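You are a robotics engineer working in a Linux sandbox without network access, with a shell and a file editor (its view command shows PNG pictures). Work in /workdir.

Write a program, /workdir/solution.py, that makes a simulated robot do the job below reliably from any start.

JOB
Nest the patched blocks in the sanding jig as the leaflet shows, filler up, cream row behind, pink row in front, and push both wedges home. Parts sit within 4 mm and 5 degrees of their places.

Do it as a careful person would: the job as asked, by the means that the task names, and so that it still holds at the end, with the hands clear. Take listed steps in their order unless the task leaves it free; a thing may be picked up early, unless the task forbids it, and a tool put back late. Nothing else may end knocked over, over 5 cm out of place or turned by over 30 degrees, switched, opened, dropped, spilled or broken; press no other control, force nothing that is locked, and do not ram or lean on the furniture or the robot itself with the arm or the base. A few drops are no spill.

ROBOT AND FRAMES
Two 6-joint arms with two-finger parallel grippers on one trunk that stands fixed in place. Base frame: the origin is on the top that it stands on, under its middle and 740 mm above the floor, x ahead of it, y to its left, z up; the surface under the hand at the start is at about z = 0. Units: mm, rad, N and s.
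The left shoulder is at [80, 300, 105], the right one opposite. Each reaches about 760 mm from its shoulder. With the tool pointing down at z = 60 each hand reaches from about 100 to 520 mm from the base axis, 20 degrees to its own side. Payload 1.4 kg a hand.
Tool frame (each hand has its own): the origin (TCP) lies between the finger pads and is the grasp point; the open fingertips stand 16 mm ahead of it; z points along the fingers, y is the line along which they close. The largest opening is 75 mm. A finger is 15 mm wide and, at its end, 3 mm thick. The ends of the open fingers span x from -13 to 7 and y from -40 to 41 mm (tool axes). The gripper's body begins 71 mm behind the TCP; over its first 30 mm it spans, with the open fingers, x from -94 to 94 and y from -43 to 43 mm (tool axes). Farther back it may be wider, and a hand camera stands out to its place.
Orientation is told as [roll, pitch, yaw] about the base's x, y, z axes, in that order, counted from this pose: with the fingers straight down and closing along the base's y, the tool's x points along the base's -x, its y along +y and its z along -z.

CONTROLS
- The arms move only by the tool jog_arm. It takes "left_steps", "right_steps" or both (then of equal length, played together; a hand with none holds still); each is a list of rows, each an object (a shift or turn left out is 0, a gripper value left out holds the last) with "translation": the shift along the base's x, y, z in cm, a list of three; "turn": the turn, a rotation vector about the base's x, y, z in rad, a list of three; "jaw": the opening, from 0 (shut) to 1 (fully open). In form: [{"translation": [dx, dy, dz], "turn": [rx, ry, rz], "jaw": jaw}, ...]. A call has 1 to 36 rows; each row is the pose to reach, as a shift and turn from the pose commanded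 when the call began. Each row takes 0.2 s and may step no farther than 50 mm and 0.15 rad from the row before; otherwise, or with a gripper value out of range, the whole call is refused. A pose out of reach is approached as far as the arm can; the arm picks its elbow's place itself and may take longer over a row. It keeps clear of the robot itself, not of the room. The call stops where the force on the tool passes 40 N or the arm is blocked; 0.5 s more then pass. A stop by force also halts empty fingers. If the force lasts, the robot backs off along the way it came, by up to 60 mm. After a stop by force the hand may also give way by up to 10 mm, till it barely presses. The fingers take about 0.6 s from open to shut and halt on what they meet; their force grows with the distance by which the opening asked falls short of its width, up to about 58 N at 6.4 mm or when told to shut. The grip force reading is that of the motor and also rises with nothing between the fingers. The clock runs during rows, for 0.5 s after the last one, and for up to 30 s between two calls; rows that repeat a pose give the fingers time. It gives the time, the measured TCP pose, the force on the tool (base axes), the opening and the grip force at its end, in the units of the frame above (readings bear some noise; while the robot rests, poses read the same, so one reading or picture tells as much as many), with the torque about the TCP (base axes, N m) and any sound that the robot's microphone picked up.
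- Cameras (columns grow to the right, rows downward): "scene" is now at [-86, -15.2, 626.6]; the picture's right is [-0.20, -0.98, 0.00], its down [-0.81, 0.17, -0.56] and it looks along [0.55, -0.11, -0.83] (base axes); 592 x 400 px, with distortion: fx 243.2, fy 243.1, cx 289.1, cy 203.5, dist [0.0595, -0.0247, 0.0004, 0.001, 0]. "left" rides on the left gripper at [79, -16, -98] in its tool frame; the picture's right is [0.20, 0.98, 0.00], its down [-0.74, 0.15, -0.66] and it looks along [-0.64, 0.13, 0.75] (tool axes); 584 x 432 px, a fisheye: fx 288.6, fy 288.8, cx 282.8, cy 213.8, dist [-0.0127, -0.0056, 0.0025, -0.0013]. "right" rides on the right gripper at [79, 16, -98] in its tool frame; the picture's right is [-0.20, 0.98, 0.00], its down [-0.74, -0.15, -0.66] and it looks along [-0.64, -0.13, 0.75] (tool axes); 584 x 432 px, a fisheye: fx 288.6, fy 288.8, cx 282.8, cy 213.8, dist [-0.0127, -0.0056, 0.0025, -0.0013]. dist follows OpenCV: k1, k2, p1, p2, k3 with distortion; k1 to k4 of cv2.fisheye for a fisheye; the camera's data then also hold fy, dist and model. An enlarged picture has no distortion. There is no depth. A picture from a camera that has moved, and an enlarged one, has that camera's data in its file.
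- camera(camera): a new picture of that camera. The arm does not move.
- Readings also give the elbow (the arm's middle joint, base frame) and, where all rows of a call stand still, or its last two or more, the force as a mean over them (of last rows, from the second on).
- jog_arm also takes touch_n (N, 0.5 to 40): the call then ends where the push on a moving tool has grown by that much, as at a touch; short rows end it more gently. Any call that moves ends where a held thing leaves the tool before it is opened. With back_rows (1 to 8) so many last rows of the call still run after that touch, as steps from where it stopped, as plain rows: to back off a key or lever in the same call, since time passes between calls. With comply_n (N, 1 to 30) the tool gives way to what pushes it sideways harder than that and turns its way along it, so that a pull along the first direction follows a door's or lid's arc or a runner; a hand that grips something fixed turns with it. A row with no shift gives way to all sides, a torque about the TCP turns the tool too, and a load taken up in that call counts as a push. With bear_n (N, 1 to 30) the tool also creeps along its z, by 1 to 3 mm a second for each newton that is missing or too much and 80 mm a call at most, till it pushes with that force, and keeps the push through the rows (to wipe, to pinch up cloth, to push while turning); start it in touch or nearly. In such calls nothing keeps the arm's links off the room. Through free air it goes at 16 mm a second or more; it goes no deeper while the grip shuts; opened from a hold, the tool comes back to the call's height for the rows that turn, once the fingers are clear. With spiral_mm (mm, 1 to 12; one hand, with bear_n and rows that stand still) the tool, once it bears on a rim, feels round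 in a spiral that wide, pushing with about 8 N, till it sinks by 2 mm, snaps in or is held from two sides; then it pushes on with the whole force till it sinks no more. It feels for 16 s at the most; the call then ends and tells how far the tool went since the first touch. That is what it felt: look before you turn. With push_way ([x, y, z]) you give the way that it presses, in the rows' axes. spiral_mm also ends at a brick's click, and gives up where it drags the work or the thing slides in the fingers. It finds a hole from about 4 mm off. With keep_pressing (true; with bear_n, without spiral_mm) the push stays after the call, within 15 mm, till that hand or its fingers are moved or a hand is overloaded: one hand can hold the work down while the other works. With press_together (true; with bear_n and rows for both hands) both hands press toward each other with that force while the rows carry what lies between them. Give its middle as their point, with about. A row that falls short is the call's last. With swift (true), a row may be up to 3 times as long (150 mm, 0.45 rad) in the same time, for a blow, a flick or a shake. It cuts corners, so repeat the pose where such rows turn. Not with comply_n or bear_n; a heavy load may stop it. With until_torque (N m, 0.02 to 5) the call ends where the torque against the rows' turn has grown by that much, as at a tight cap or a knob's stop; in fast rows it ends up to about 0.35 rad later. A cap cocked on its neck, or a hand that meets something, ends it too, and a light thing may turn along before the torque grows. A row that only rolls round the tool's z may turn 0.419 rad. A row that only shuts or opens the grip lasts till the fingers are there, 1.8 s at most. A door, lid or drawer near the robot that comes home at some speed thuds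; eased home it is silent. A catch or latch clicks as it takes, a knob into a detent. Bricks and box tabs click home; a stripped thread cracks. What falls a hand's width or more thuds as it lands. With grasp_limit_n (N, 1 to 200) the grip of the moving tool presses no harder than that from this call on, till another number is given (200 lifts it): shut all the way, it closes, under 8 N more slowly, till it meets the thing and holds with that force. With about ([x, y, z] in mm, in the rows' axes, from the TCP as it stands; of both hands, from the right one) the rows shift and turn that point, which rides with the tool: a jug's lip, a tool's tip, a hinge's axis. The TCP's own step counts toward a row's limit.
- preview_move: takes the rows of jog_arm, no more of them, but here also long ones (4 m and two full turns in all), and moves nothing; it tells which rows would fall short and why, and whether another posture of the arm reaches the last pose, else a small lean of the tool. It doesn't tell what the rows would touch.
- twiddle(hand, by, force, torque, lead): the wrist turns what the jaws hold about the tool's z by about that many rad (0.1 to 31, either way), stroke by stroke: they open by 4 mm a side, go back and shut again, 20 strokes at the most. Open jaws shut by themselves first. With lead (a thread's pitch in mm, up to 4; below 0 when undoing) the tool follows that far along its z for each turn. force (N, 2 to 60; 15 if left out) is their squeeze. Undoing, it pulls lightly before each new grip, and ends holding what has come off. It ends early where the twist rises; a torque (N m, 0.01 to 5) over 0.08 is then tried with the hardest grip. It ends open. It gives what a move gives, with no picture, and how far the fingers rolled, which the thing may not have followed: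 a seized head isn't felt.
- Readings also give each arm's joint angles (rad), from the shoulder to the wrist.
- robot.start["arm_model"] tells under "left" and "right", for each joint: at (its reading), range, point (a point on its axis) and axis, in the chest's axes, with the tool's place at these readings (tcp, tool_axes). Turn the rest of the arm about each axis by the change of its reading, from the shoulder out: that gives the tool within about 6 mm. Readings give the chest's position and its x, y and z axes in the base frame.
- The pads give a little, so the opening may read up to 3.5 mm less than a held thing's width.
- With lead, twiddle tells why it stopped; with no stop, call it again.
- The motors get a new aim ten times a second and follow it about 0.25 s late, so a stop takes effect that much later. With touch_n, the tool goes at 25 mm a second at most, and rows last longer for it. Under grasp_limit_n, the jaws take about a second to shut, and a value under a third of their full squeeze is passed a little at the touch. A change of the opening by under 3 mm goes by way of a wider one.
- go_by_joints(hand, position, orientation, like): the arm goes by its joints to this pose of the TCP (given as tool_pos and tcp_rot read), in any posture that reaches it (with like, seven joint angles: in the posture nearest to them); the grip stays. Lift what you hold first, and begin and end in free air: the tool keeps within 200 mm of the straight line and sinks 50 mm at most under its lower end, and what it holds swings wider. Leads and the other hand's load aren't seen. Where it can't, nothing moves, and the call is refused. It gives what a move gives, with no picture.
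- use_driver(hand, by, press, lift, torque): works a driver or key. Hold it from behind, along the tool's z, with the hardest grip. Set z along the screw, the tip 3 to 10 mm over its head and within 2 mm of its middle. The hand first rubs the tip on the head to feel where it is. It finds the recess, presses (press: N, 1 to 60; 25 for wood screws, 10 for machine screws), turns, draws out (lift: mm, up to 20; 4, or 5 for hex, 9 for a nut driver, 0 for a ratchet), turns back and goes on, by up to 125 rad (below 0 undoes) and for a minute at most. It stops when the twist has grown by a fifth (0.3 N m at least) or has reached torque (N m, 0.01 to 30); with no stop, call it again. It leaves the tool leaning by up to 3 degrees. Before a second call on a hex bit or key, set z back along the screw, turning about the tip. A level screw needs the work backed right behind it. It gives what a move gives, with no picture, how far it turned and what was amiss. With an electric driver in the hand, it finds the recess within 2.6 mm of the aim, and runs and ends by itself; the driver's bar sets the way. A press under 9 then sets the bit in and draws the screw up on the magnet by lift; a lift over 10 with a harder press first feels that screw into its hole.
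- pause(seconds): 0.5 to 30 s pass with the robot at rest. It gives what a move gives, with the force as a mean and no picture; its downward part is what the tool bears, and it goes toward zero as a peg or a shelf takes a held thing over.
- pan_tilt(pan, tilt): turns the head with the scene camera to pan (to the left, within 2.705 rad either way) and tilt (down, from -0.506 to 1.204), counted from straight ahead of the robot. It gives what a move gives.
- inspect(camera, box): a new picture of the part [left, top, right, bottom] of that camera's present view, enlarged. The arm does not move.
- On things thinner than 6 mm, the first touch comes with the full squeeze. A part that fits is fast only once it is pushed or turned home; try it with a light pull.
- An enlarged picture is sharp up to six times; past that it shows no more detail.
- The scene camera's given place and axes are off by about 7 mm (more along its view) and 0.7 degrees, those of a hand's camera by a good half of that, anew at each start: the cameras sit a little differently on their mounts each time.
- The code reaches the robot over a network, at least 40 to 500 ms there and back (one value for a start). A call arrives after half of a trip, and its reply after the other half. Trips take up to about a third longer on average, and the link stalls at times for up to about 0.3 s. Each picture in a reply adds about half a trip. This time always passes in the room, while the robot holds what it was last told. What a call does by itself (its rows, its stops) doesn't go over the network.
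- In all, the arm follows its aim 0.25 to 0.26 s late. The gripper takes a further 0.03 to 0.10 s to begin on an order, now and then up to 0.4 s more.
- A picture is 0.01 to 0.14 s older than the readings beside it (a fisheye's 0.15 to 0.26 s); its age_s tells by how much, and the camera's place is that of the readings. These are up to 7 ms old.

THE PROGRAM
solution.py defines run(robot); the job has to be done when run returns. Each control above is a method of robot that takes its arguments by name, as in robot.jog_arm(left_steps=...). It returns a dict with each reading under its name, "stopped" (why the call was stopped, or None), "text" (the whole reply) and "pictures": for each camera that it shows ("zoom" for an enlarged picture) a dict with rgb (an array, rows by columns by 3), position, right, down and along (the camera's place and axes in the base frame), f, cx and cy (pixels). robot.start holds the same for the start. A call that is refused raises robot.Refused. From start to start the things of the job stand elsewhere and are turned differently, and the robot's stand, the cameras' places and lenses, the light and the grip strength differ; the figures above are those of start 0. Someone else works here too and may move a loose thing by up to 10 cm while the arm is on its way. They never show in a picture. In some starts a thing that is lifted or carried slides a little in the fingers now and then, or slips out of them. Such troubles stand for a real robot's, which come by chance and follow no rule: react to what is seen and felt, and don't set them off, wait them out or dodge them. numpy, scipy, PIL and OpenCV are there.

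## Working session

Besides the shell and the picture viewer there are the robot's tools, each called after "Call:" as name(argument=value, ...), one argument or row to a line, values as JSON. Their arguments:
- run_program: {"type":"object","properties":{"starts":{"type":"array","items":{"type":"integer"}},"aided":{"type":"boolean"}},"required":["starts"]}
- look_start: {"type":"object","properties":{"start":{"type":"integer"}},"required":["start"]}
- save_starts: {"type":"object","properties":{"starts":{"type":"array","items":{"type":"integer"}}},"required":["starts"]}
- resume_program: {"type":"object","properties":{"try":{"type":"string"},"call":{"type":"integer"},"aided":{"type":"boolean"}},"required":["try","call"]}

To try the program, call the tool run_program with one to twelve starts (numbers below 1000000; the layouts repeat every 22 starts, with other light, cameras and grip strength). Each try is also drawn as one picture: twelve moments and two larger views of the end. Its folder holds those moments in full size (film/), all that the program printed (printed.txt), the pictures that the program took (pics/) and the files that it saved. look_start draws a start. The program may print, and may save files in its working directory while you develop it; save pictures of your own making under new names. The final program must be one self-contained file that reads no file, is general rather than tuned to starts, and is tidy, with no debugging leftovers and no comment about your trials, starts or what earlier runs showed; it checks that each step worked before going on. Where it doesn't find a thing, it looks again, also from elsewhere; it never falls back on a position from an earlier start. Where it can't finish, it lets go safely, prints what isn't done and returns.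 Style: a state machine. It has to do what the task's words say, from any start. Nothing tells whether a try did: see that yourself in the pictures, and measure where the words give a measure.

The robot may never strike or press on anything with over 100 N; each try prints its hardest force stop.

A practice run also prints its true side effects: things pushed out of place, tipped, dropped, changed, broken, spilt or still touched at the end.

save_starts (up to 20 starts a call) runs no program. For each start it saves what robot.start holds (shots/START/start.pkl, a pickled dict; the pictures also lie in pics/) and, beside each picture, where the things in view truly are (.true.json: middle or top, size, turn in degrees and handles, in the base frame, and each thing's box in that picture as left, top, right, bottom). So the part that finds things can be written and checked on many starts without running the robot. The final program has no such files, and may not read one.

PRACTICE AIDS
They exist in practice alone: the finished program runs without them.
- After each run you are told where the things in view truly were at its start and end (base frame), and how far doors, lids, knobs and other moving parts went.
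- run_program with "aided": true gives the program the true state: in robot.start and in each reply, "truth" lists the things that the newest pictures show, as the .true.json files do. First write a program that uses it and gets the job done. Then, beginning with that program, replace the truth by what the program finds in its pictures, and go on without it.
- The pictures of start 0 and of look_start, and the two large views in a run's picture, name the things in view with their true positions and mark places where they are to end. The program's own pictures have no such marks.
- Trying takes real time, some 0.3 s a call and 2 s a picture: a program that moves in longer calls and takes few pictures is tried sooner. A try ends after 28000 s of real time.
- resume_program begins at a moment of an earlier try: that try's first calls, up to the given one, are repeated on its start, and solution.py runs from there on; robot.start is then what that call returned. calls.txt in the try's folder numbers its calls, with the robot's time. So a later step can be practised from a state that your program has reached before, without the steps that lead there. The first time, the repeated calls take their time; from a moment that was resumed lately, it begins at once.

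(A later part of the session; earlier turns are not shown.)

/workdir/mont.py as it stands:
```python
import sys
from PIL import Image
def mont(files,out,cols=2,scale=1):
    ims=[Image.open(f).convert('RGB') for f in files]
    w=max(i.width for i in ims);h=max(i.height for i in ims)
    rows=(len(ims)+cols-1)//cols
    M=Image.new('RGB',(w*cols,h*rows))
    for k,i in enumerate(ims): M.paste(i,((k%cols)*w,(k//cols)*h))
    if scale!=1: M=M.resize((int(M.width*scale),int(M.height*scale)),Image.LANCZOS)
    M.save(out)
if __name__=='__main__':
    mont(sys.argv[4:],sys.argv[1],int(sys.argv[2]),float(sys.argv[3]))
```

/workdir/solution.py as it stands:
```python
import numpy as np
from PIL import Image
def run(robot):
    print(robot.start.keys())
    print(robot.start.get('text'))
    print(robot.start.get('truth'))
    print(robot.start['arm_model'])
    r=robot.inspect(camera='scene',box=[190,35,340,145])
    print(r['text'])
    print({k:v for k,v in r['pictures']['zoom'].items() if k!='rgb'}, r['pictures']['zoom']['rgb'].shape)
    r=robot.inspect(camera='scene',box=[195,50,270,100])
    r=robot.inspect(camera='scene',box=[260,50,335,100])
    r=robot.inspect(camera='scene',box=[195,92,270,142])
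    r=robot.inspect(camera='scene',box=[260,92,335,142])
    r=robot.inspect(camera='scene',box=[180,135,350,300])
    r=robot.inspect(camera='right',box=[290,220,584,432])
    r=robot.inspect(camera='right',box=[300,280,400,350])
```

View /workdir/v/a.png

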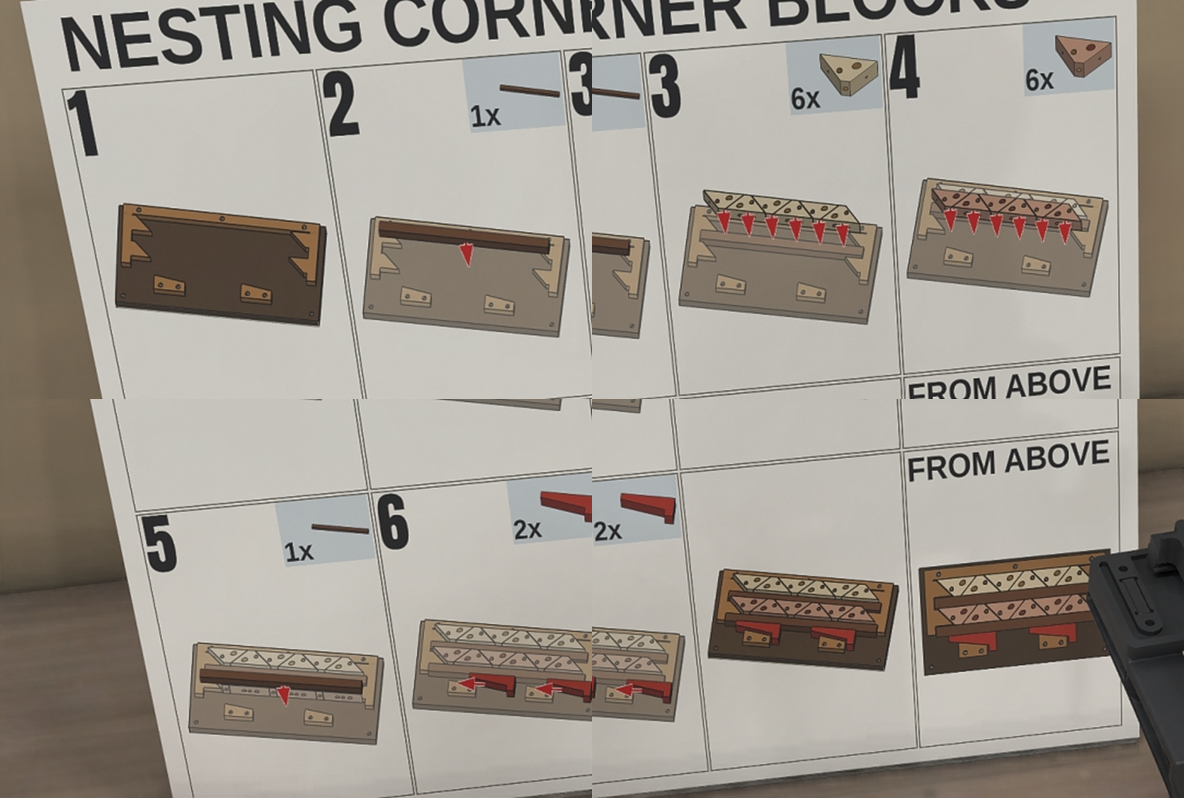

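View /workdir/v/b.png

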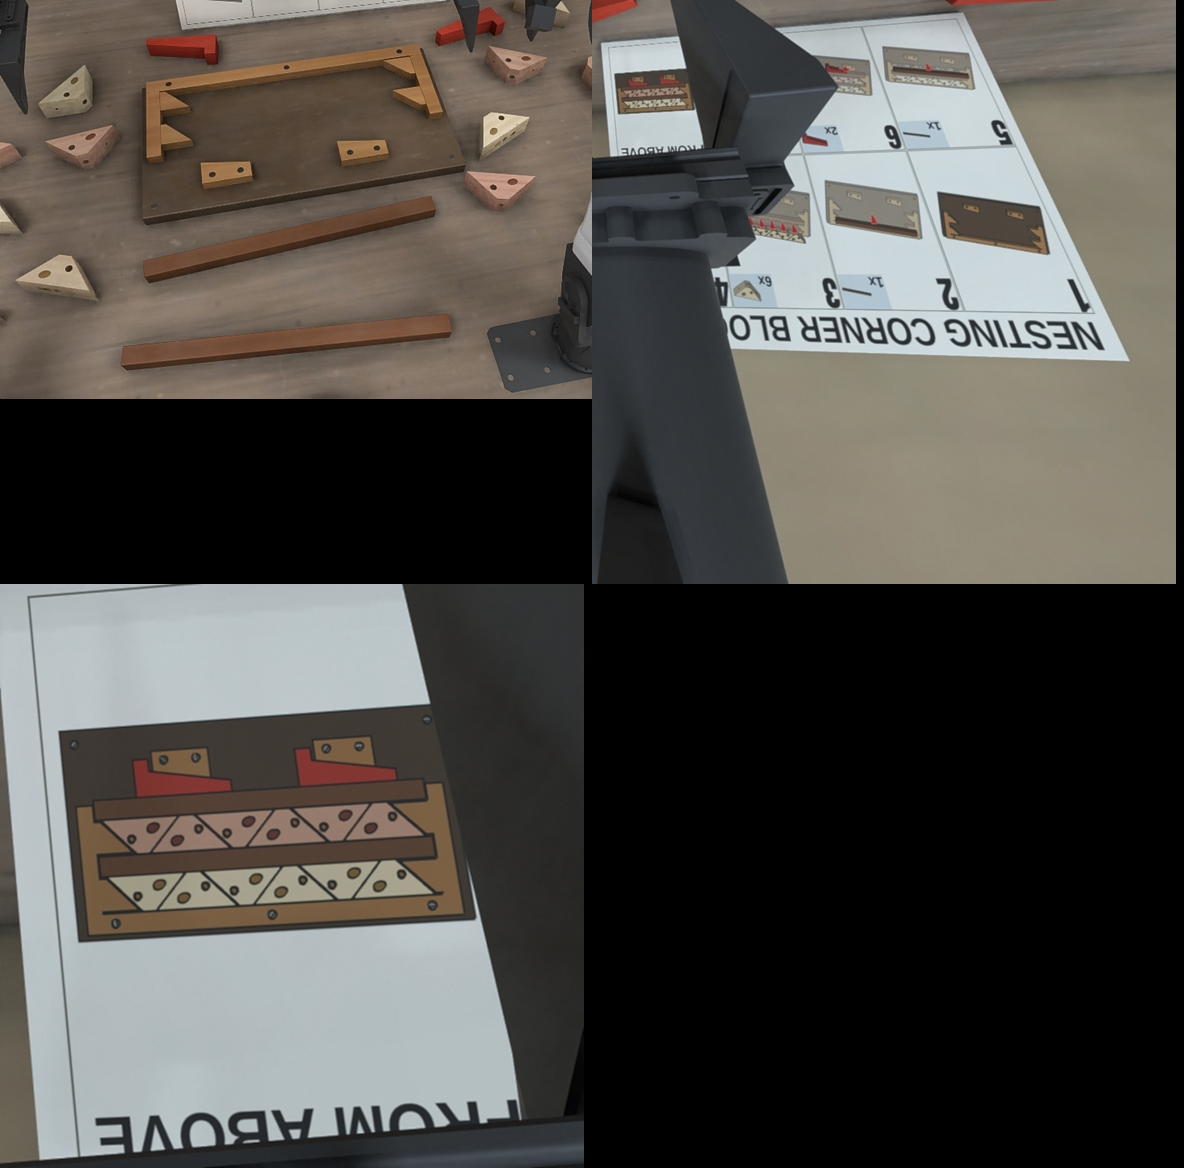

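```bash
cd /workdir; python3 - <<'E'
import json,pickle
for s in range(20):
    d={}
    for c in ['scene','left','right']:
        for t in json.load(open(f'shots/{s}/pics/000_{c}.true.json'))['things']:
            d[(t['name'],tuple(t['centre']))]=t
    st=pickle.load(open(f'shots/{s}/start.pkl','rb'))
    print('start',s,len(d),st['left_tool_pos'],st['right_tool_pos'],st['chest position'],st['head pan, tilt'],st['pictures']['scene']['position'])
    print('  ',' '.join(f"{k[0].replace('patched ','')[:2]}({t['centre'][0]:.0f},{t['centre'][1]:.0f},{t['centre'][2]:.0f};{t['yaw']:.0f}{',T%d'%t['tilt'] if t['tilt'] else ''})" for k,t in sorted(d.items())))
    print('  ',set((t['name'],tuple(t['size'])) for t in d.values()) if s<3 else len(set((t['name'],tuple(t['size'])) for t in d.values())))
E
python3 mont.py v/a.png 3 1 shots/{1,2,3,4,5,6,7,8,9}/pics/000_scene.png
```

```text
start 0 16 [399.0, 296.9, 131.5] [398.2, -297.7, 131.2] [-0.0, -0.1, 105.0] [-0.202, 0.977] [-86.  -15.2 626.6]
   cl(119,9,10;-95) cl(239,-13,10;-87) le(713,-109,133;-92) cr(240,245,16;-109) cr(339,340,16;-102) cr(341,-294,16;-65) cr(508,249,16;137) cr(560,-449,16;-130) pi(200,355,16;73) pi(249,-268,16;74) pi(412,231,16;97) pi(414,-470,16;-29) pi(427,361,16;-65) pi(443,-357,16;63) re(530,-320,12;-70) re(570,103,12;-96)
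   {('patched cream block', (84.0, 36.0, 31.0)), ('leaflet', (420.0, 193.0, 265.0)), ('red wedge', (100.0, 38.0, 24.0)), ('patched pink block', (84.0, 36.0, 31.0)), ('clamp bar', (342.0, 20.0, 20.0))}
start 1 16 [398.7, 297.3, 131.9] [398.8, -297.6, 130.9] [-0.1, -0.1, 105.1] [-0.054, 1.005] [-86.4  -4.  624.5]
   cl(177,-48,10;-86) cl(255,-49,10;-88) cr(173,-364,16;99) cr(241,232,16;2) cr(332,-304,16;-75) cr(332,355,16;-103) cr(453,240,16;114) cr(485,-449,16;-95) pi(254,393,16;90) pi(256,-369,16;-109) pi(352,224,16;136) pi(399,-435,16;-40) pi(417,-331,16;84) pi(445,394,16;-60) re(513,-296,12;-57) re(593,229,12;-76)
   {('red wedge', (100.0, 38.0, 24.0)), ('patched pink block', (84.0, 36.0, 31.0)), ('clamp bar', (342.0, 20.0, 20.0)), ('patched cream block', (84.0, 36.0, 31.0))}
start 2 16 [398.5, 297.5, 134.8] [398.2, -297.7, 131.0] [0.2, 0.1, 105.0] [0.288, 0.979] [-87.6  21.4 626.4]
   cl(169,158,10;-82) cl(274,116,10;-89) cr(160,-180,16;93) cr(219,435,16;-99) cr(352,615,16;104) cr(363,-91,16;-94) cr(427,427,16;93) cr(440,-247,16;-90) pi(155,495,16;88) pi(249,-138,16;-99) pi(272,-251,16;-22) pi(347,422,16;-132) pi(430,-109,16;72) pi(541,494,16;-105) re(502,-109,12;-97) re(552,358,12;-130)
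   {('red wedge', (100.0, 38.0, 24.0)), ('patched pink block', (84.0, 36.0, 31.0)), ('clamp bar', (342.0, 20.0, 20.0)), ('patched cream block', (84.0, 36.0, 31.0))}
start 3 16 [399.0, 297.4, 133.7] [399.0, -297.5, 131.0] [-0.1, -0.0, 105.0] [0.178, 1.042] [-90.   12.6 621.9]
   cl(156,142,10;83) cl(249,48,10;-80) cr(223,-334,16;83) cr(240,338,16;-69) cr(350,489,16;118) cr(364,-208,16;-88) cr(422,323,16;-119) cr(513,-362,16;-115) pi(134,420,16;75) pi(212,-208,16;-158) pi(330,-374,16;-23) pi(334,299,16;97) pi(428,-190,16;99) pi(514,443,16;130) re(525,332,12;-132) re(534,-160,12;-99)
   4
start 4 16 [398.4, 297.0, 134.3] [399.4, -296.9, 130.9] [-0.2, 0.0, 105.1] [-0.387, 0.892] [-85.  -30.6 633.2]
   cl(163,-217,10;-83) cl(277,-237,10;-92) cr(155,7,16;5) cr(164,-633,16;97) cr(335,185,16;-118) cr(345,-496,16;-53) cr(431,25,16;95) cr(439,-674,16;-85) pi(186,-504,16;-138) pi(245,86,16;74) pi(300,-590,16;-19) pi(345,4,16;-145) pi(449,-496,16;76) pi(496,128,16;-104) re(519,17,12;135) re(544,-530,12;113)
   4
start 5 16 [399.5, 297.0, 116.9] [397.0, -297.4, 131.9] [0.2, -0.1, 105.1] [-0.307, 0.965] [-87.2 -23.2 627.5]
   cl(115,-73,10;92) cl(238,-163,10;76) cr(128,-423,16;106) cr(194,69,16;-87) cr(317,252,16;85) cr(331,-382,16;-83) cr(405,130,16;91) cr(495,-548,16;-73) pi(210,210,16;57) pi(232,-446,16;-99) pi(260,-562,16;-75) pi(290,90,16;118) pi(445,-438,16;74) pi(473,263,16;-109) re(536,100,12;-130) re(612,-363,12;-164)
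   4
start 6 16 [399.3, 297.5, 123.4] [398.4, -297.2, 131.0] [-0.3, -0.1, 104.8] [0.038, 0.988] [-85.1   2.9 625.9]
   cl(181,-60,10;-99) cl(266,-72,10;-95) cr(169,-379,16;71) cr(173,227,16;-76) cr(344,-285,16;-101) cr(350,349,16;-123) cr(413,243,16;86) cr(484,-443,16;-103) pi(244,230,16;103) pi(251,-367,16;-106) pi(256,388,16;65) pi(368,-445,16;38) pi(441,398,16;-81) pi(460,-276,16;73) re(572,238,12;-103) re(594,-378,12;156)
   4
start 7 16 [397.9, 297.3, 135.2] [398.5, -297.9, 131.3] [0.1, -0.1, 105.2] [-0.433, 1.026] [-94.4 -30.3 623. ]
   cl(48,-549,10;68) cl(208,-332,10;-90) cr(183,-74,16;-78) cr(184,-689,16;81) cr(292,97,16;-119) cr(300,-541,16;-101) cr(381,-28,16;111) cr(420,-721,16;-118) pi(175,96,16;52) pi(213,-568,16;-114) pi(251,-689,16;-81) pi(276,-19,16;110) pi(435,132,16;163) pi(494,-440,16;75) re(457,-3,12;-99) re(571,-563,12;-127)
   4
start 8 16 [397.2, 297.0, 133.1] [399.3, -297.6, 131.0] [0.1, 0.0, 105.1] [0.232, 0.937] [-83.8  18.1 629.7]
   cl(204,157,10;87) cl(267,142,10;-94) cr(194,394,16;-113) cr(237,-217,16;94) cr(325,560,16;-109) cr(342,-82,16;-68) cr(421,403,16;103) cr(496,-252,16;-78) pi(160,-91,16;154) pi(172,533,16;49) pi(319,-217,16;-62) pi(324,407,16;81) pi(461,590,16;-3) pi(465,-136,16;88) re(509,458,12;-65) re(548,-72,12;-104)
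   4
start 9 16 [399.1, 297.7, 120.7] [397.1, -297.1, 129.9] [0.1, 0.0, 105.0] [0.087, 1.082] [-92.1   5.9 619. ]
   cl(152,-143,10;-88) cl(234,42,10;-85) cr(156,255,16;-86) cr(231,-324,16;67) cr(253,325,16;-104) cr(347,-209,16;-65) cr(429,307,16;81) cr(521,-259,16;-79) pi(151,434,16;99) pi(227,-197,16;-107) pi(306,-358,16;-78) pi(348,307,16;123) pi(456,-206,16;85) pi(500,469,16;-77) re(515,293,12;-74) re(529,-114,12;-95)
   4
start 10 16 [396.2, 297.0, 131.7] [399.9, -297.4, 130.8] [-0.0, 0.2, 104.9] [-0.108, 1.065] [-91.   -7.4 620.2]
   cl(92,-11,10;94) cl(208,-116,10;-73) cr(149,-488,16;84) cr(230,176,16;-46) cr(319,-326,16;75) cr(362,332,16;-110) cr(419,184,16;111) cr(429,-491,16;-79) pi(209,-345,16;-35) pi(210,301,16;150) pi(286,-456,16;-60) pi(337,157,16;96) pi(399,-331,16;81) pi(502,341,16;-109) re(532,192,12;-106) re(534,-368,12;-71)
   4
start 11 16 [396.9, 297.4, 132.4] [397.1, -297.0, 131.2] [-0.0, 0.1, 104.9] [0.398, 1.037] [-94.1  27.6 622.2]
   cl(132,451,10;91) cl(231,258,10;-99) cr(217,544,16;-88) cr(230,-147,16;53) cr(314,666,16;-103) cr(339,5,16;-67) cr(435,548,16;80) cr(456,-127,16;-91) pi(134,62,16;179) pi(222,650,16;120) pi(315,543,16;127) pi(355,-164,16;-30) pi(416,-10,16;77) pi(442,691,16;14) re(491,-18,12;-92) re(547,545,12;-126)
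   4
start 12 16 [398.8, 297.2, 131.8] [398.5, -297.5, 131.3] [-0.1, 0.0, 105.2] [0.187, 0.85] [-77.9  15.5 636.8]
   cl(198,77,10;-90) cl(260,24,10;-98) cr(210,316,16;-65) cr(222,-354,16;55) cr(355,-224,16;-73) cr(360,502,16;-91) cr(409,313,16;94) cr(441,-375,16;-89) pi(197,466,16;96) pi(201,-234,16;-102) pi(331,-359,16;-66) pi(344,310,16;88) pi(429,-205,16;106) pi(497,458,16;-46) re(507,-187,12;-80) re(516,334,12;-90)
   4
start 13 16 [399.3, 297.2, 121.6] [397.3, -297.5, 131.2] [-0.0, -0.0, 105.0] [-0.145, 0.958] [-83.9 -11.1 628. ]
   cl(152,-76,10;103) cl(240,-115,10;-92) cr(241,-529,16;63) cr(255,143,16;-75) cr(336,247,16;-120) cr(344,-406,16;-80) cr(428,128,16;86) cr(455,-541,16;-81) pi(196,-422,16;-109) pi(244,282,16;110) pi(337,134,16;115) pi(340,-536,16;140) pi(406,-410,16;85) pi(454,284,16;-101) re(517,-406,12;-65) re(517,127,12;142)
   4
start 14 16 [399.6, 297.1, 118.6] [397.3, -297.6, 132.0] [0.1, -0.2, 104.9] [0.407, 0.993] [-91.5  29.5 625.5]
   cl(180,223,10;-84) cl(241,249,10;-91) cr(126,-105,16;44) cr(264,529,16;-99) cr(330,674,16;-116) cr(337,10,16;-75) cr(448,526,16;102) cr(509,-155,16;160) pi(231,684,16;78) pi(251,8,16;83) pi(291,-164,16;-46) pi(331,553,16;-102) pi(420,1,16;96) pi(439,633,16;46) re(537,565,12;-110) re(555,-27,12;-62)
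   4
start 15 16 [397.3, 297.5, 132.3] [398.4, -297.5, 131.3] [-0.1, 0.0, 105.1] [0.14, 1.031] [-88.7  10.  622.3]
   cl(247,310,10;33) cl(306,222,10;-131) le(671,-108,133;-131) cr(89,70,16;57) cr(229,-51,16;-124) cr(260,-223,16;-156) cr(474,445,16;36) cr(666,289,16;54) pi(70,-86,16;-112) pi(138,3,16;-151) pi(343,-131,16;-152) pi(613,496,16;73) pi(648,373,16;50) pi(790,376,16;-133) re(396,-238,12;72) re(771,228,12;-111)
   5
start 16 16 [396.8, 297.6, 131.8] [398.0, -297.4, 130.9] [-0.1, 0.1, 104.9] [0.154, 1.021] [-88.3  11.1 623.4]
   cl(257,336,10;-139) cl(329,259,10;-136) cr(48,-82,16;44) cr(232,-38,16;-120) cr(325,-251,16;-39) cr(526,422,16;-126) cr(685,305,16;61) cr(742,461,16;-149) pi(132,-4,16;-131) pi(182,-147,16;-69) pi(335,-138,16;54) pi(599,331,16;51) pi(633,518,16;72) pi(829,353,16;148) re(402,-179,12;-137) re(727,186,12;-109)
   4
start 17 16 [399.6, 297.2, 122.6] [398.2, -297.5, 131.2] [-0.0, -0.0, 104.9] [0.176, 1.066] [-91.8  12.2 620.2]
   cl(166,18,10;-105) cl(251,73,10;-90) cr(217,-316,16;19) cr(244,327,16;-52) cr(337,-196,16;-76) cr(337,457,16;179) cr(428,-319,16;-97) cr(446,342,16;-117) pi(174,447,16;175) pi(202,-225,16;-93) pi(335,-365,16;-44) pi(344,295,16;118) pi(418,-201,16;92) pi(481,446,16;-6) re(520,-153,12;-75) re(547,343,12;-85)
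   4
start 18 16 [396.8, 297.3, 132.6] [398.1, -297.0, 131.1] [0.0, -0.0, 105.1] [-0.19, 0.993] [-86.7 -14.1 625.5]
   cl(113,33,10;88) cl(191,-170,10;89) cr(154,-434,16;50) cr(239,156,16;-64) cr(333,-314,16;-78) cr(363,390,16;-90) cr(417,212,16;93) cr(519,-447,16;-82) pi(169,325,16;114) pi(269,-293,16;-85) pi(302,275,16;147) pi(382,-427,16;-17) pi(423,-293,16;101) pi(501,380,16;-87) re(491,-321,12;-86) re(520,256,12;-174)
   4
start 19 16 [398.5, 297.2, 135.8] [397.6, -297.8, 131.1] [0.1, -0.0, 104.9] [-0.073, 1.059] [-90.4  -5.1 620.6]
   cl(285,-294,10;-32) cl(320,-170,10;-44) le(724,53,133;-51) cr(120,-40,16;-21) cr(139,122,16;-89) cr(303,112,16;141) cr(437,-471,16;136) cr(585,-321,16;-27) cr(775,-375,16;-47) pi(43,79,16;140) pi(231,64,16;148) pi(255,234,16;-17) pi(525,-371,16;-67) pi(687,-313,16;145) re(410,175,12;-72) re(727,-216,12;-53)
   5
```

View /workdir/v/a.png

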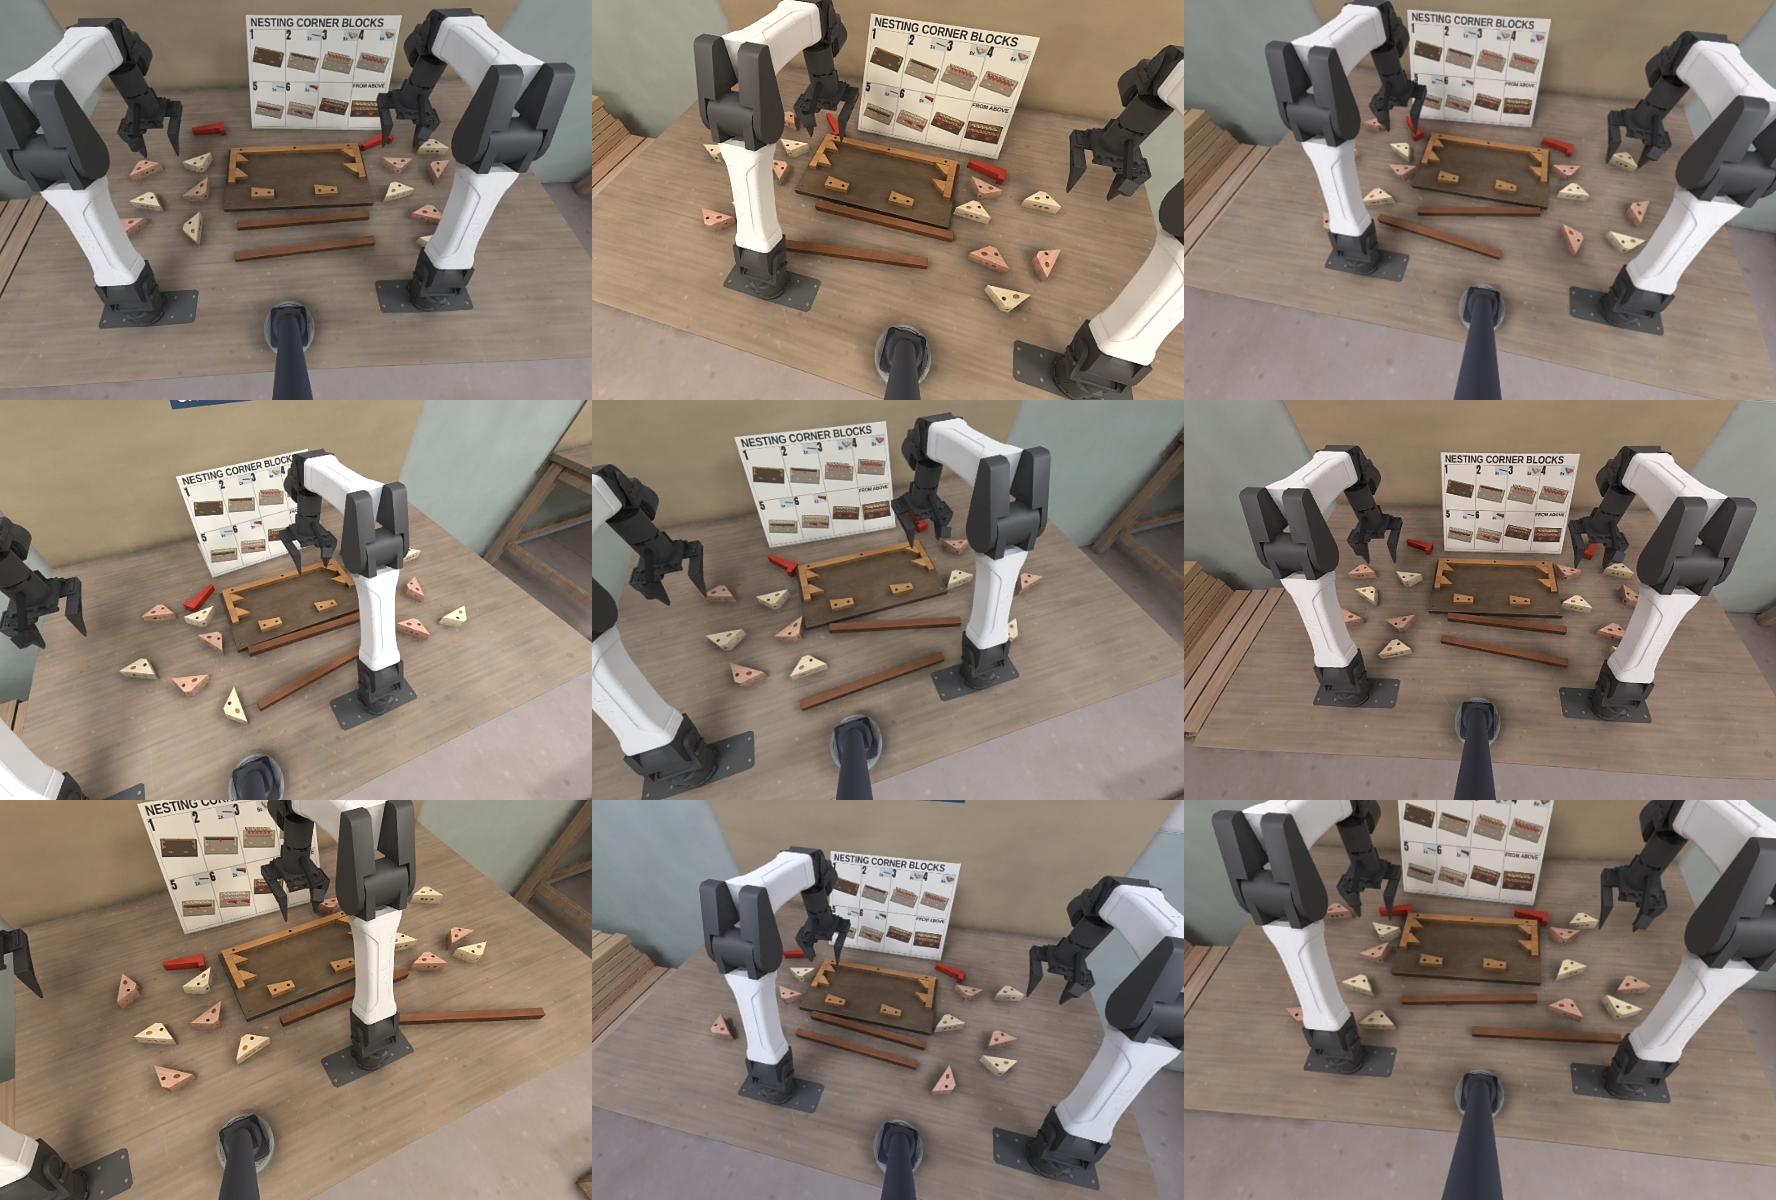

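```bash
cd /workdir; python3 mont.py v/a.png 3 1 shots/{10,11,13,14,15,16,17,18,19}/pics/000_scene.png
```

```text
(no output)
```

View /workdir/v/a.png

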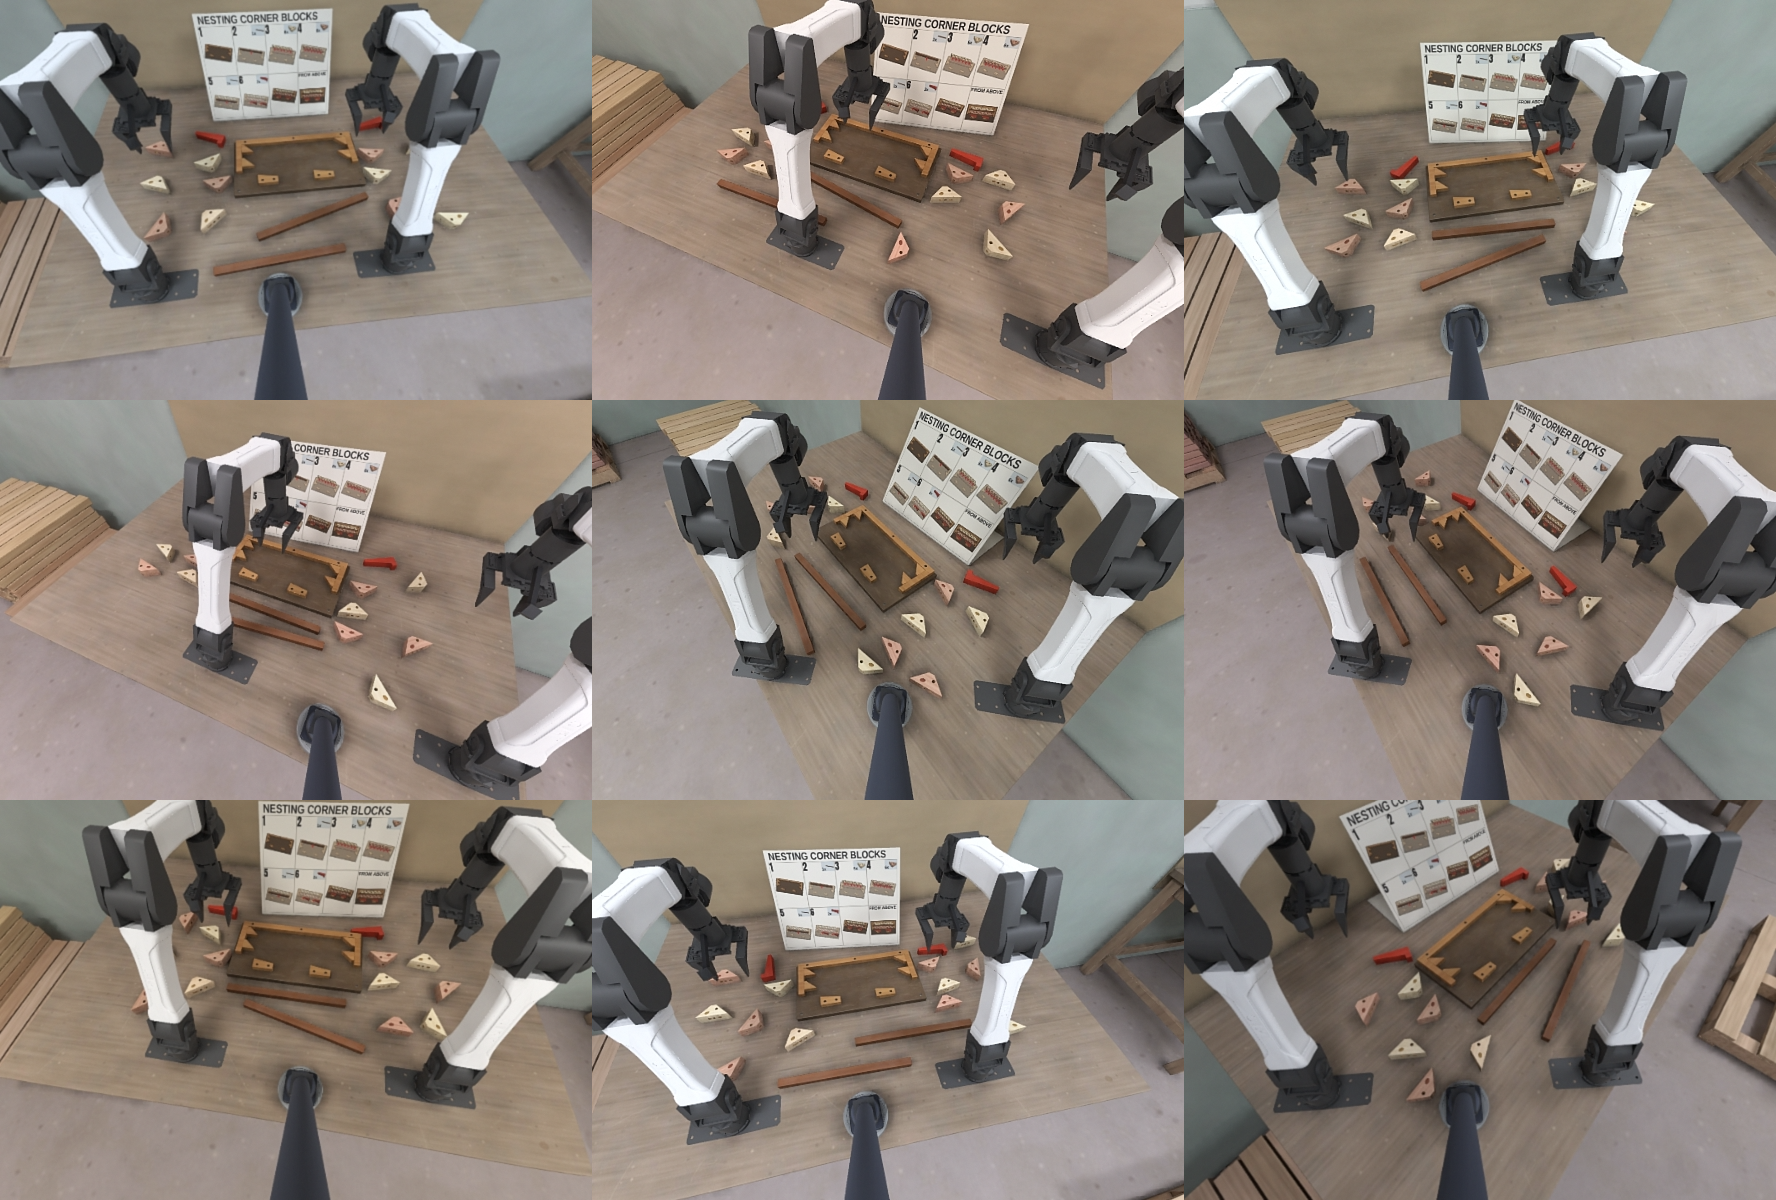

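Call:
look_start(
  start=15,
)

```text
t: 0.0
left_tool_pos: [397.3, 297.5, 132.3]
left_tcp_rot: [-0.004, 0.002, 0.005]
left_wrist_force: [-0.6, -0.5, -0.1]
left_torque: [-0.03, -0.03, 0.0]
left_opening: 75.0
left_grasp_force: 0.0
left_joint angles: [0.003, 0.435, 0.0, 1.265, 1.443, 1.567, 0.009]
left_elbow: [189.3, 299.8, 342.8]
right_tool_pos: [398.4, -297.5, 131.3]
right_tcp_rot: [0.005, -0.001, -0.004]
right_wrist_force: [-0.3, 0.6, 0.3]
right_torque: [-0.01, -0.02, -0.01]
right_opening: 75.0
right_grasp_force: 0.0
right_joint angles: [0.003, 0.435, 0.0, 1.269, 1.436, 1.566, 0.007]
right_elbow: [186.4, -300.3, 346.5]
chest position: [-0.1, 0.0, 105.1]
chest axes: [[1.0, 0.0, 0.0], [0.0, 1.0, 0.0], [0.0, 0.0, 1.0]]
head pan, tilt: [0.14, 1.031]
pictures: runs/003_start15/pics/000_scene.png, runs/003_start15/pics/000_right.png, runs/003_start15/pics/000_left.png
```

```bash
cd /workdir; pip list 2>/dev/null | head -40; python3 -c "import cv2;print(cv2.__version__)"; cat > kin0.py <<'E'
import numpy as np
from scipy.spatial.transform import Rotation as Rot
R0=np.diag([-1.,1.,-1.])
def rpy2R(r): return Rot.from_euler('xyz',r).as_matrix()@R0
def R2rpy(R): return Rot.from_matrix(R@R0).as_euler('xyz')
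def fk_poe(m,q,chest=(0,0,105)):
    R=np.array(m['tool_axes']).T; p=np.array(m['tcp'],float)
    for i in range(6,-1,-1):
        a=np.array(m['axis'][i])
        if not a.any(): continue
        Q=Rot.from_rotvec(a/np.linalg.norm(a)*(q[i]-m['at'][i])).as_matrix()
        c=np.array(m['point'][i]); p=c+Q@(p-c); R=Q@R
    return p+chest,R
E
python3 - <<'E'
import pickle,numpy as np
from kin0 import *
np.set_printoptions(precision=2,suppress=True)
for s in [0,2,5,9]:
    st=pickle.load(open(f'shots/{s}/start.pkl','rb'))
    for h in ['left','right']:
        m=st['arm_model'][h]
        p,R=fk_poe(m,[0,0,0,np.pi/2,np.pi/2,np.pi/2,0])
        print(s,h,p,R2rpy(R),np.array(m['tcp'])+[0,0,105]-st[h+'_tool_pos'], (Rot.from_matrix(np.array(m['tool_axes']).T@rpy2R(st[h+'_tcp_rot']).T).as_rotvec()*1000))
        c=st['pictures'][h]; R=rpy2R(st[h+'_tcp_rot'])
        print('    ',R.T@(c['position']-st[h+'_tool_pos']),(R.T@c['right'])*100,(R.T@c['along'])*100,c['f'],c['fy'],c['cx'],c['cy'],c['dist'],c['rgb'].shape)
    c=st['pictures']['scene'];print(c['f'],c['fy'],c['cx'],c['cy'],c['dist'],c['rgb'].shape)
E
```

```text
4.12.0
0 left [281.01 300.01 188.75] [-0. -0.  0.] [0.1 0.1 0. ] [ 0.29 -1.04  0.87]
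     [ 78.46 -16.05 -97.68] [20.37 97.9  -0.07] [-64.43  13.46  75.28] 288.6 288.8 282.8 213.8 [-0.01 -0.01  0.   -0.  ] (432, 584, 3)
0 right [ 281.02 -299.97  188.8 ] [-0. -0.  0.] [-0.1 -0.2  0. ] [ 0.8  -0.84 -0.  ]
     [ 78.48  15.3  -96.95] [-20.3   97.92  -0.21] [-64.46 -13.21  75.3 ] 288.6 288.8 282.8 213.8 [-0.01 -0.01  0.   -0.  ] (432, 584, 3)
243.2 243.1 289.1 203.5 [ 0.06 -0.02  0.    0.    0.  ] (400, 592, 3)
2 left [280.96 299.97 188.68] [ 0.  0. -0.] [-0.2 -0.1  0.1] [-0.4  -0.09 -0.3 ]
     [ 78.68 -16.1  -97.98] [20.36 97.9   0.1 ] [-64.1   13.26  75.6 ] 288.6 288.8 282.8 213.8 [-0.01 -0.01  0.   -0.  ] (432, 584, 3)
2 right [ 280.97 -299.99  188.76] [ 0. -0. -0.] [0.  0.1 0.1] [ 0.9 -0.1  0.9]
     [ 77.8   15.52 -96.91] [-20.12  97.95   0.06] [-64.17 -13.22  75.55] 288.6 288.8 282.8 213.8 [-0.01 -0.01  0.   -0.  ] (432, 584, 3)
296.5 296.2 289.1 203.5 [ 0.06 -0.02  0.    0.    0.  ] (400, 592, 3)
5 left [280.98 300.01 188.77] [ 0. -0.  0.] [-0.2  0.   0.1] [ 0.69 -0.24 -0.32]
     [ 78.58 -16.07 -97.84] [20.22 97.93 -0.01] [-64.39  13.29  75.35] 288.6 288.8 282.8 213.8 [-0.01 -0.01  0.   -0.  ] (432, 584, 3)
5 right [ 281.03 -300.01  188.7 ] [ 0. -0. -0.] [ 0.  -0.4  0. ] [-0.21  0.41 -1.49]
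     [ 78.51  15.07 -97.12] [-20.48  97.88   0.05] [-64.31 -13.49  75.38] 288.6 288.8 282.8 213.8 [-0.01 -0.01  0.   -0.  ] (432, 584, 3)
268.9 268.7 289.1 203.5 [ 0.06 -0.02  0.    0.    0.  ] (400, 592, 3)
9 left [280.93 299.98 188.74] [-0. -0. -0.] [-0.1 -0.2  0. ] [-0.27  0.91  0.51]
     [ 79.   -16.59 -97.89] [20.2  97.94 -0.  ] [-64.32  13.28  75.42] 288.6 288.8 282.8 213.8 [-0.01 -0.01  0.   -0.  ] (432, 584, 3)
9 right [ 281.01 -299.98  188.76] [-0. -0.  0.] [0.1 0.  0. ] [ 0.17 -0.88 -0.32]
     [ 78.74  17.07 -96.72] [-20.48  97.89  -0.08] [-64.43 -13.41  75.3 ] 288.6 288.8 282.8 213.8 [-0.01 -0.01  0.   -0.  ] (432, 584, 3)
268.7 268.6 289.1 203.5 [ 0.06 -0.02  0.    0.    0.  ] (400, 592, 3)
```

```bash
cd /workdir; cat > devbase.py <<'E'
import numpy as np, pickle, time
from scipy.spatial.transform import Rotation as Rot
R0=np.diag([-1.,1.,-1.])
np.set_printoptions(precision=3,suppress=True,linewidth=200)
def rpy2R(r): return Rot.from_euler('xyz',r).as_matrix()@R0
def R2rpy(R): return Rot.from_matrix(R@R0).as_euler('xyz')
LOG=[]
def strip(r):
    d={k:v for k,v in r.items() if k not in('pictures','text')}
    d['pictures']={c:{k:v for k,v in p.items() if k!='rgb'} for c,p in r.get('pictures',{}).items()}
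    return d
class Dev:
    def __init__(s,robot):
        s.r=robot; s.last=robot.start
        s.cmd={h:[np.array(robot.start[h+'_tool_pos'],float),rpy2R(robot.start[h+'_tcp_rot'])] for h in('left','right')}
    def call(s,name,tag=None,**k):
        t=time.time()
        r=getattr(s.r,name)(**k)
        LOG.append((name,tag,k,strip(r),{h:(c[0].copy(),c[1].copy()) for h,c in s.cmd.items()},time.time()-t))
        if 'left_tool_pos' in r: s.last=r
        return r
    def rows(s,h,p,R,jaw=None,v=35,w=0.12,hold=0):
        p0,Ra=s.cmd[h]; d=np.array(p,float)-p0; rv=Rot.from_matrix(R@Ra.T).as_rotvec()
        n=int(max(1,np.ceil(np.linalg.norm(d)/v),np.ceil(np.linalg.norm(rv)/w)))
        rows=[dict(translation=list(d*(i+1)/n/10),turn=list(rv*(i+1)/n)) for i in range(n)]
        rows+=[dict(rows[-1]) for _ in range(hold)]
        if jaw is not None:
            for r in rows: r['jaw']=jaw
        return rows
    def go(s,h,p,rpy,jaw=None,v=35,w=0.12,hold=0,tag=None,quiet=False,**k):
        R=rpy2R(rpy) if np.size(rpy)==3 else rpy
        rows=s.rows(h,p,R,jaw,v,w,hold)
        s.cmd[h]=[np.array(p,float),R]
        r=s.call('jog_arm',tag,**{h+'_steps':rows},**k)
        if not quiet: print(h,'t',r['t'],'cmd',np.array(p),'err',np.array(r[h+'_tool_pos'])-p,'rot',np.degrees(Rot.from_matrix(rpy2R(r[h+'_tcp_rot'])@R.T).as_rotvec()).round(2),'F',r[h+'_wrist_force'],r['stopped'],list(r['pictures']))
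        return r
    def save(s): pickle.dump(LOG,open('log.pkl','wb'))
E
cat devbase.py > solution.py; cat >> solution.py <<'E'
def run(robot):
    d=Dev(robot)
    r=d.go('right',[330,-170,150],[0,0,0.5]); print(r['text'])
    d.call('camera',camera='right')
    for p,rpy in [([330,-60,140],[0,0,0.0]),([330,-170,100],[0,0,0]),([330,30,100],[0,0,0.3]),([420,-120,90],[0,0,1.57]),([420,-20,90],[0,0,1.57]),([420,-120,90],[0,0,-1.0]),([300,-100,220],[0,0.4,0])]:
        r=d.go('right',p,rpy)
        r=d.call('camera',camera='right')
        for b in ([0,0,292,216],[146,0,438,216],[292,0,584,216]):
            d.call('inspect',camera='right',box=b)
    r=d.go('right',[420,-230,200],[0,-0.5,0])
    r=d.call('camera',camera='right'); print(r['text'])
    r=d.go('right',[350,-420,200],[0,0,-0.5])
    r=d.call('inspect',camera='scene',box=[195,145,270,215])
    r=d.call('inspect',camera='scene',box=[262,140,340,210])
    print([(l[0],round(l[5],2)) for l in LOG])
    d.save()
E
```

```text
(no output)
```

Call:
run_program(
  starts=[0],
)

```text
start 0: the program ran to its end; ended at 42 s after 42 calls; force stops 0; side effects: none; picture: runs/004_start0/film.png
truly, at the start (base frame, mm): patched cream block middle [240.0, 245.0, 16.0], turned -109.0 degrees; patched cream block middle [339.0, 340.0, 16.0], turned -102.0 degrees; patched cream block middle [341.0, -294.0, 16.0], turned -65.0 degrees; patched cream block middle [508.0, 249.0, 16.0], turned 137.0 degrees; patched cream block middle [560.0, -449.0, 16.0], turned -130.0 degrees; patched pink block middle [249.0, -268.0, 16.0], turned 74.0 degrees; patched pink block middle [200.0, 355.0, 16.0], turned 73.0 degrees; patched pink block middle [414.0, -470.0, 16.0], turned -29.0 degrees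; patched pink block middle [412.0, 231.0, 16.0], turned 97.0 degrees; patched pink block middle [443.0, -357.0, 16.0], turned 63.0 degrees; patched pink block middle [427.0, 361.0, 16.0], turned -65.0 degrees; clamp bar middle [119.0, 9.0, 10.0], turned -95.0 degrees; clamp bar middle [239.0, -13.0, 10.0], turned -87.0 degrees; red wedge middle [570.0, 103.0, 12.0], turned -96.0 degrees; red wedge middle [530.0, -320.0, 12.0], turned -70.0 degrees; leaflet middle [713.0, -109.0, 133.0], turned -92.0 degrees
truly, at the end (base frame, mm): patched cream block middle [240.0, 245.0, 16.0], turned -109.0 degrees; patched cream block middle [167.0, -401.0, 16.0], turned 61.0 degrees; patched cream block middle [339.0, 340.0, 16.0], turned -102.0 degrees; patched cream block middle [341.0, -294.0, 16.0], turned -65.0 degrees; patched cream block middle [508.0, 249.0, 16.0], turned 137.0 degrees; patched cream block middle [560.0, -449.0, 16.0], turned -130.0 degrees; patched pink block middle [249.0, -268.0, 16.0], turned 74.0 degrees; patched pink block middle [200.0, 355.0, 16.0], turned 73.0 degrees; patched pink block middle [414.0, -470.0, 16.0], turned -29.0 degrees; patched pink block middle [412.0, 231.0, 16.0], turned 97.0 degrees; patched pink block middle [443.0, -357.0, 16.0], turned 63.0 degrees; patched pink block middle [427.0, 361.0, 16.0], turned -65.0 degrees; clamp bar middle [119.0, 9.0, 10.0], turned -95.0 degrees; clamp bar middle [239.0, -13.0, 10.0], turned -87.0 degrees; red wedge middle [570.0, 103.0, 12.0], turned -96.0 degrees; red wedge middle [530.0, -320.0, 12.0], turned -70.0 degrees
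left_tcp_rot: [-0.007, -0.007, 0.003]
left_wrist_force: [0.6, 0.2, 0.9]
left_torque: [0.02, -0.03, -0.01]
left_opening: 74.8
left_grasp_force: 0.1
left_joint angles: [0.005, 0.433, 0.0, 1.269, 1.433, 1.564, 0.009]
left_elbow: [189.0, 300.8, 347.9]
right_tool_pos: [330.5, -170.1, 148.8]
right_tcp_rot: [0.005, -0.001, 0.498]
right_wrist_force: [-0.5, -0.6, -2.5]
right_torque: [0.01, -0.05, -0.01]
right_opening: 75.1
right_grasp_force: 0.0
right_joint angles: [0.452, 0.281, 0.0, 1.41, 1.449, 1.566, -0.045]
right_elbow: [143.3, -258.9, 360.1]
right joints allow a turn about the tool's z of: [2.094, -2.094]
chest position: [-0.0, -0.1, 105.0]
chest axes: [[1.0, 0.0, 0.0], [0.0, 1.0, 0.0], [0.0, 0.0, 1.0]]
head pan, tilt: [-0.202, 0.977]
right t 4.3 cmd [330 -60 140] err [-0.7 -0.5  0. ] rot [ 0.4  -0.29  0.17] F [-3.2, -4.2, -1.5] None []
right t 8.2 cmd [ 330 -170  100] err [-1.8 -0.1 -0.3] rot [-0.06  0.11 -0.29] F [2.4, 2.0, 1.1] None []
right t 12.6 cmd [330  30 100] err [-0.8 -6.6 -1.5] rot [ 0.3  -0.21 -0.57] F [3.7, 3.7, 0.7] None []
right t 18.1 cmd [ 420 -120   90] err [-1.3 -8.4 -2.1] rot [ 0.23  0.4  -0.86] F [3.4, 3.3, 1.2] None []
right t 21.9 cmd [420 -20  90] err [ -0.1 -24.6  -0.2] rot [ 0.57 -0.   -0.34] F [-3.2, -3.2, -0.8] None []
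right t 29.5 cmd [ 420 -120   90] err [ -1.6 -24.8  -3.4] rot [-0.36  0.24 -0.12] F [1.0, 0.9, -0.5] None []
right t 33.4 cmd [ 300 -100  220] err [ 81.2 -38.8 -92.8] rot [ -8.31 -15.13 -39.56] F [4.1, 1.6, 0.9] None []
right t 38.2 cmd [ 420 -230  200] err [ 79.9 -38.7 -93.2] rot [ 25.61 -14.48 -31.31] F [1.9, 0.2, 1.4] None []
taken
right t 40.8 cmd [ 350 -420  200] err [ 80.6 -37.5 -92.3] rot [ -0.15 -17.21 -39.6 ] F [-3.4, 1.7, -1.2] None []
[('jog_arm', 1.44), ('camera', 2.0), ('jog_arm', 1.65), ('camera', 1.82), ('inspect', 1.74), ('inspect', 1.61), ('inspect', 1.71), ('jog_arm', 1.42), ('camera', 1.77), ('inspect', 1.71), ('inspect', 1.8), ('inspect', 1.76), ('jog_arm', 1.67), ('camera', 2.06), ('inspect', 1.72), ('inspect', 1.77), ('inspect', 1.83), ('jog_arm', 2.62), ('camera', 2.28), ('inspect', 1.65), ('inspect', 1.74), ('inspect', 1.81), ('jog_arm', 1.14), ('camera', 1.8), ('inspect', 1.81), ('inspect', 1.79), ('inspect', 1.48), ('jog_arm', 4.13), ('camera', 2.92), ('inspect', 1.77), ('inspect', 1.78), ('inspect', 1.79), ('jog_arm', 1.28), ('camera', 2.05), ('inspect', 1.79), ('inspect', 1.8), ('inspect', 1.5), ('jog_arm', 1.95), ('camera', 1.85), ('jog_arm', 1.62), ('inspect', 1.62), ('inspect', 1.18)]
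```

```bash
cd /workdir; ls runs/004_start0 runs/004_start0/pics | grep -v json | tr '\n' ' '; P=runs/004_start0/pics; python3 mont.py v/a.png 3 1 $(ls $P/*_right.png | tail -n +2)
```

```text
runs/004_start0: calls.txt film film.png log.pkl pics printed.txt solution.py  runs/004_start0/pics: 000_left.png 000_right.png 000_scene.png 002_right.png 004_right.png 005_zoom.png 007_zoom.png 008_zoom.png 010_right.png 011_zoom.png 012_zoom.png 013_zoom.png 016_right.png 017_zoom.png 018_zoom.png 019_zoom.png 022_right.png 023_zoom.png 024_zoom.png 025_zoom.png 027_right.png 028_zoom.png 029_zoom.png 031_zoom.png 034_right.png 035_zoom.png 036_zoom.png 037_zoom.png 039_right.png 040_zoom.png 041_zoom.png 043_zoom.png 045_right.png 048_zoom.png 049_zoom.png 
```

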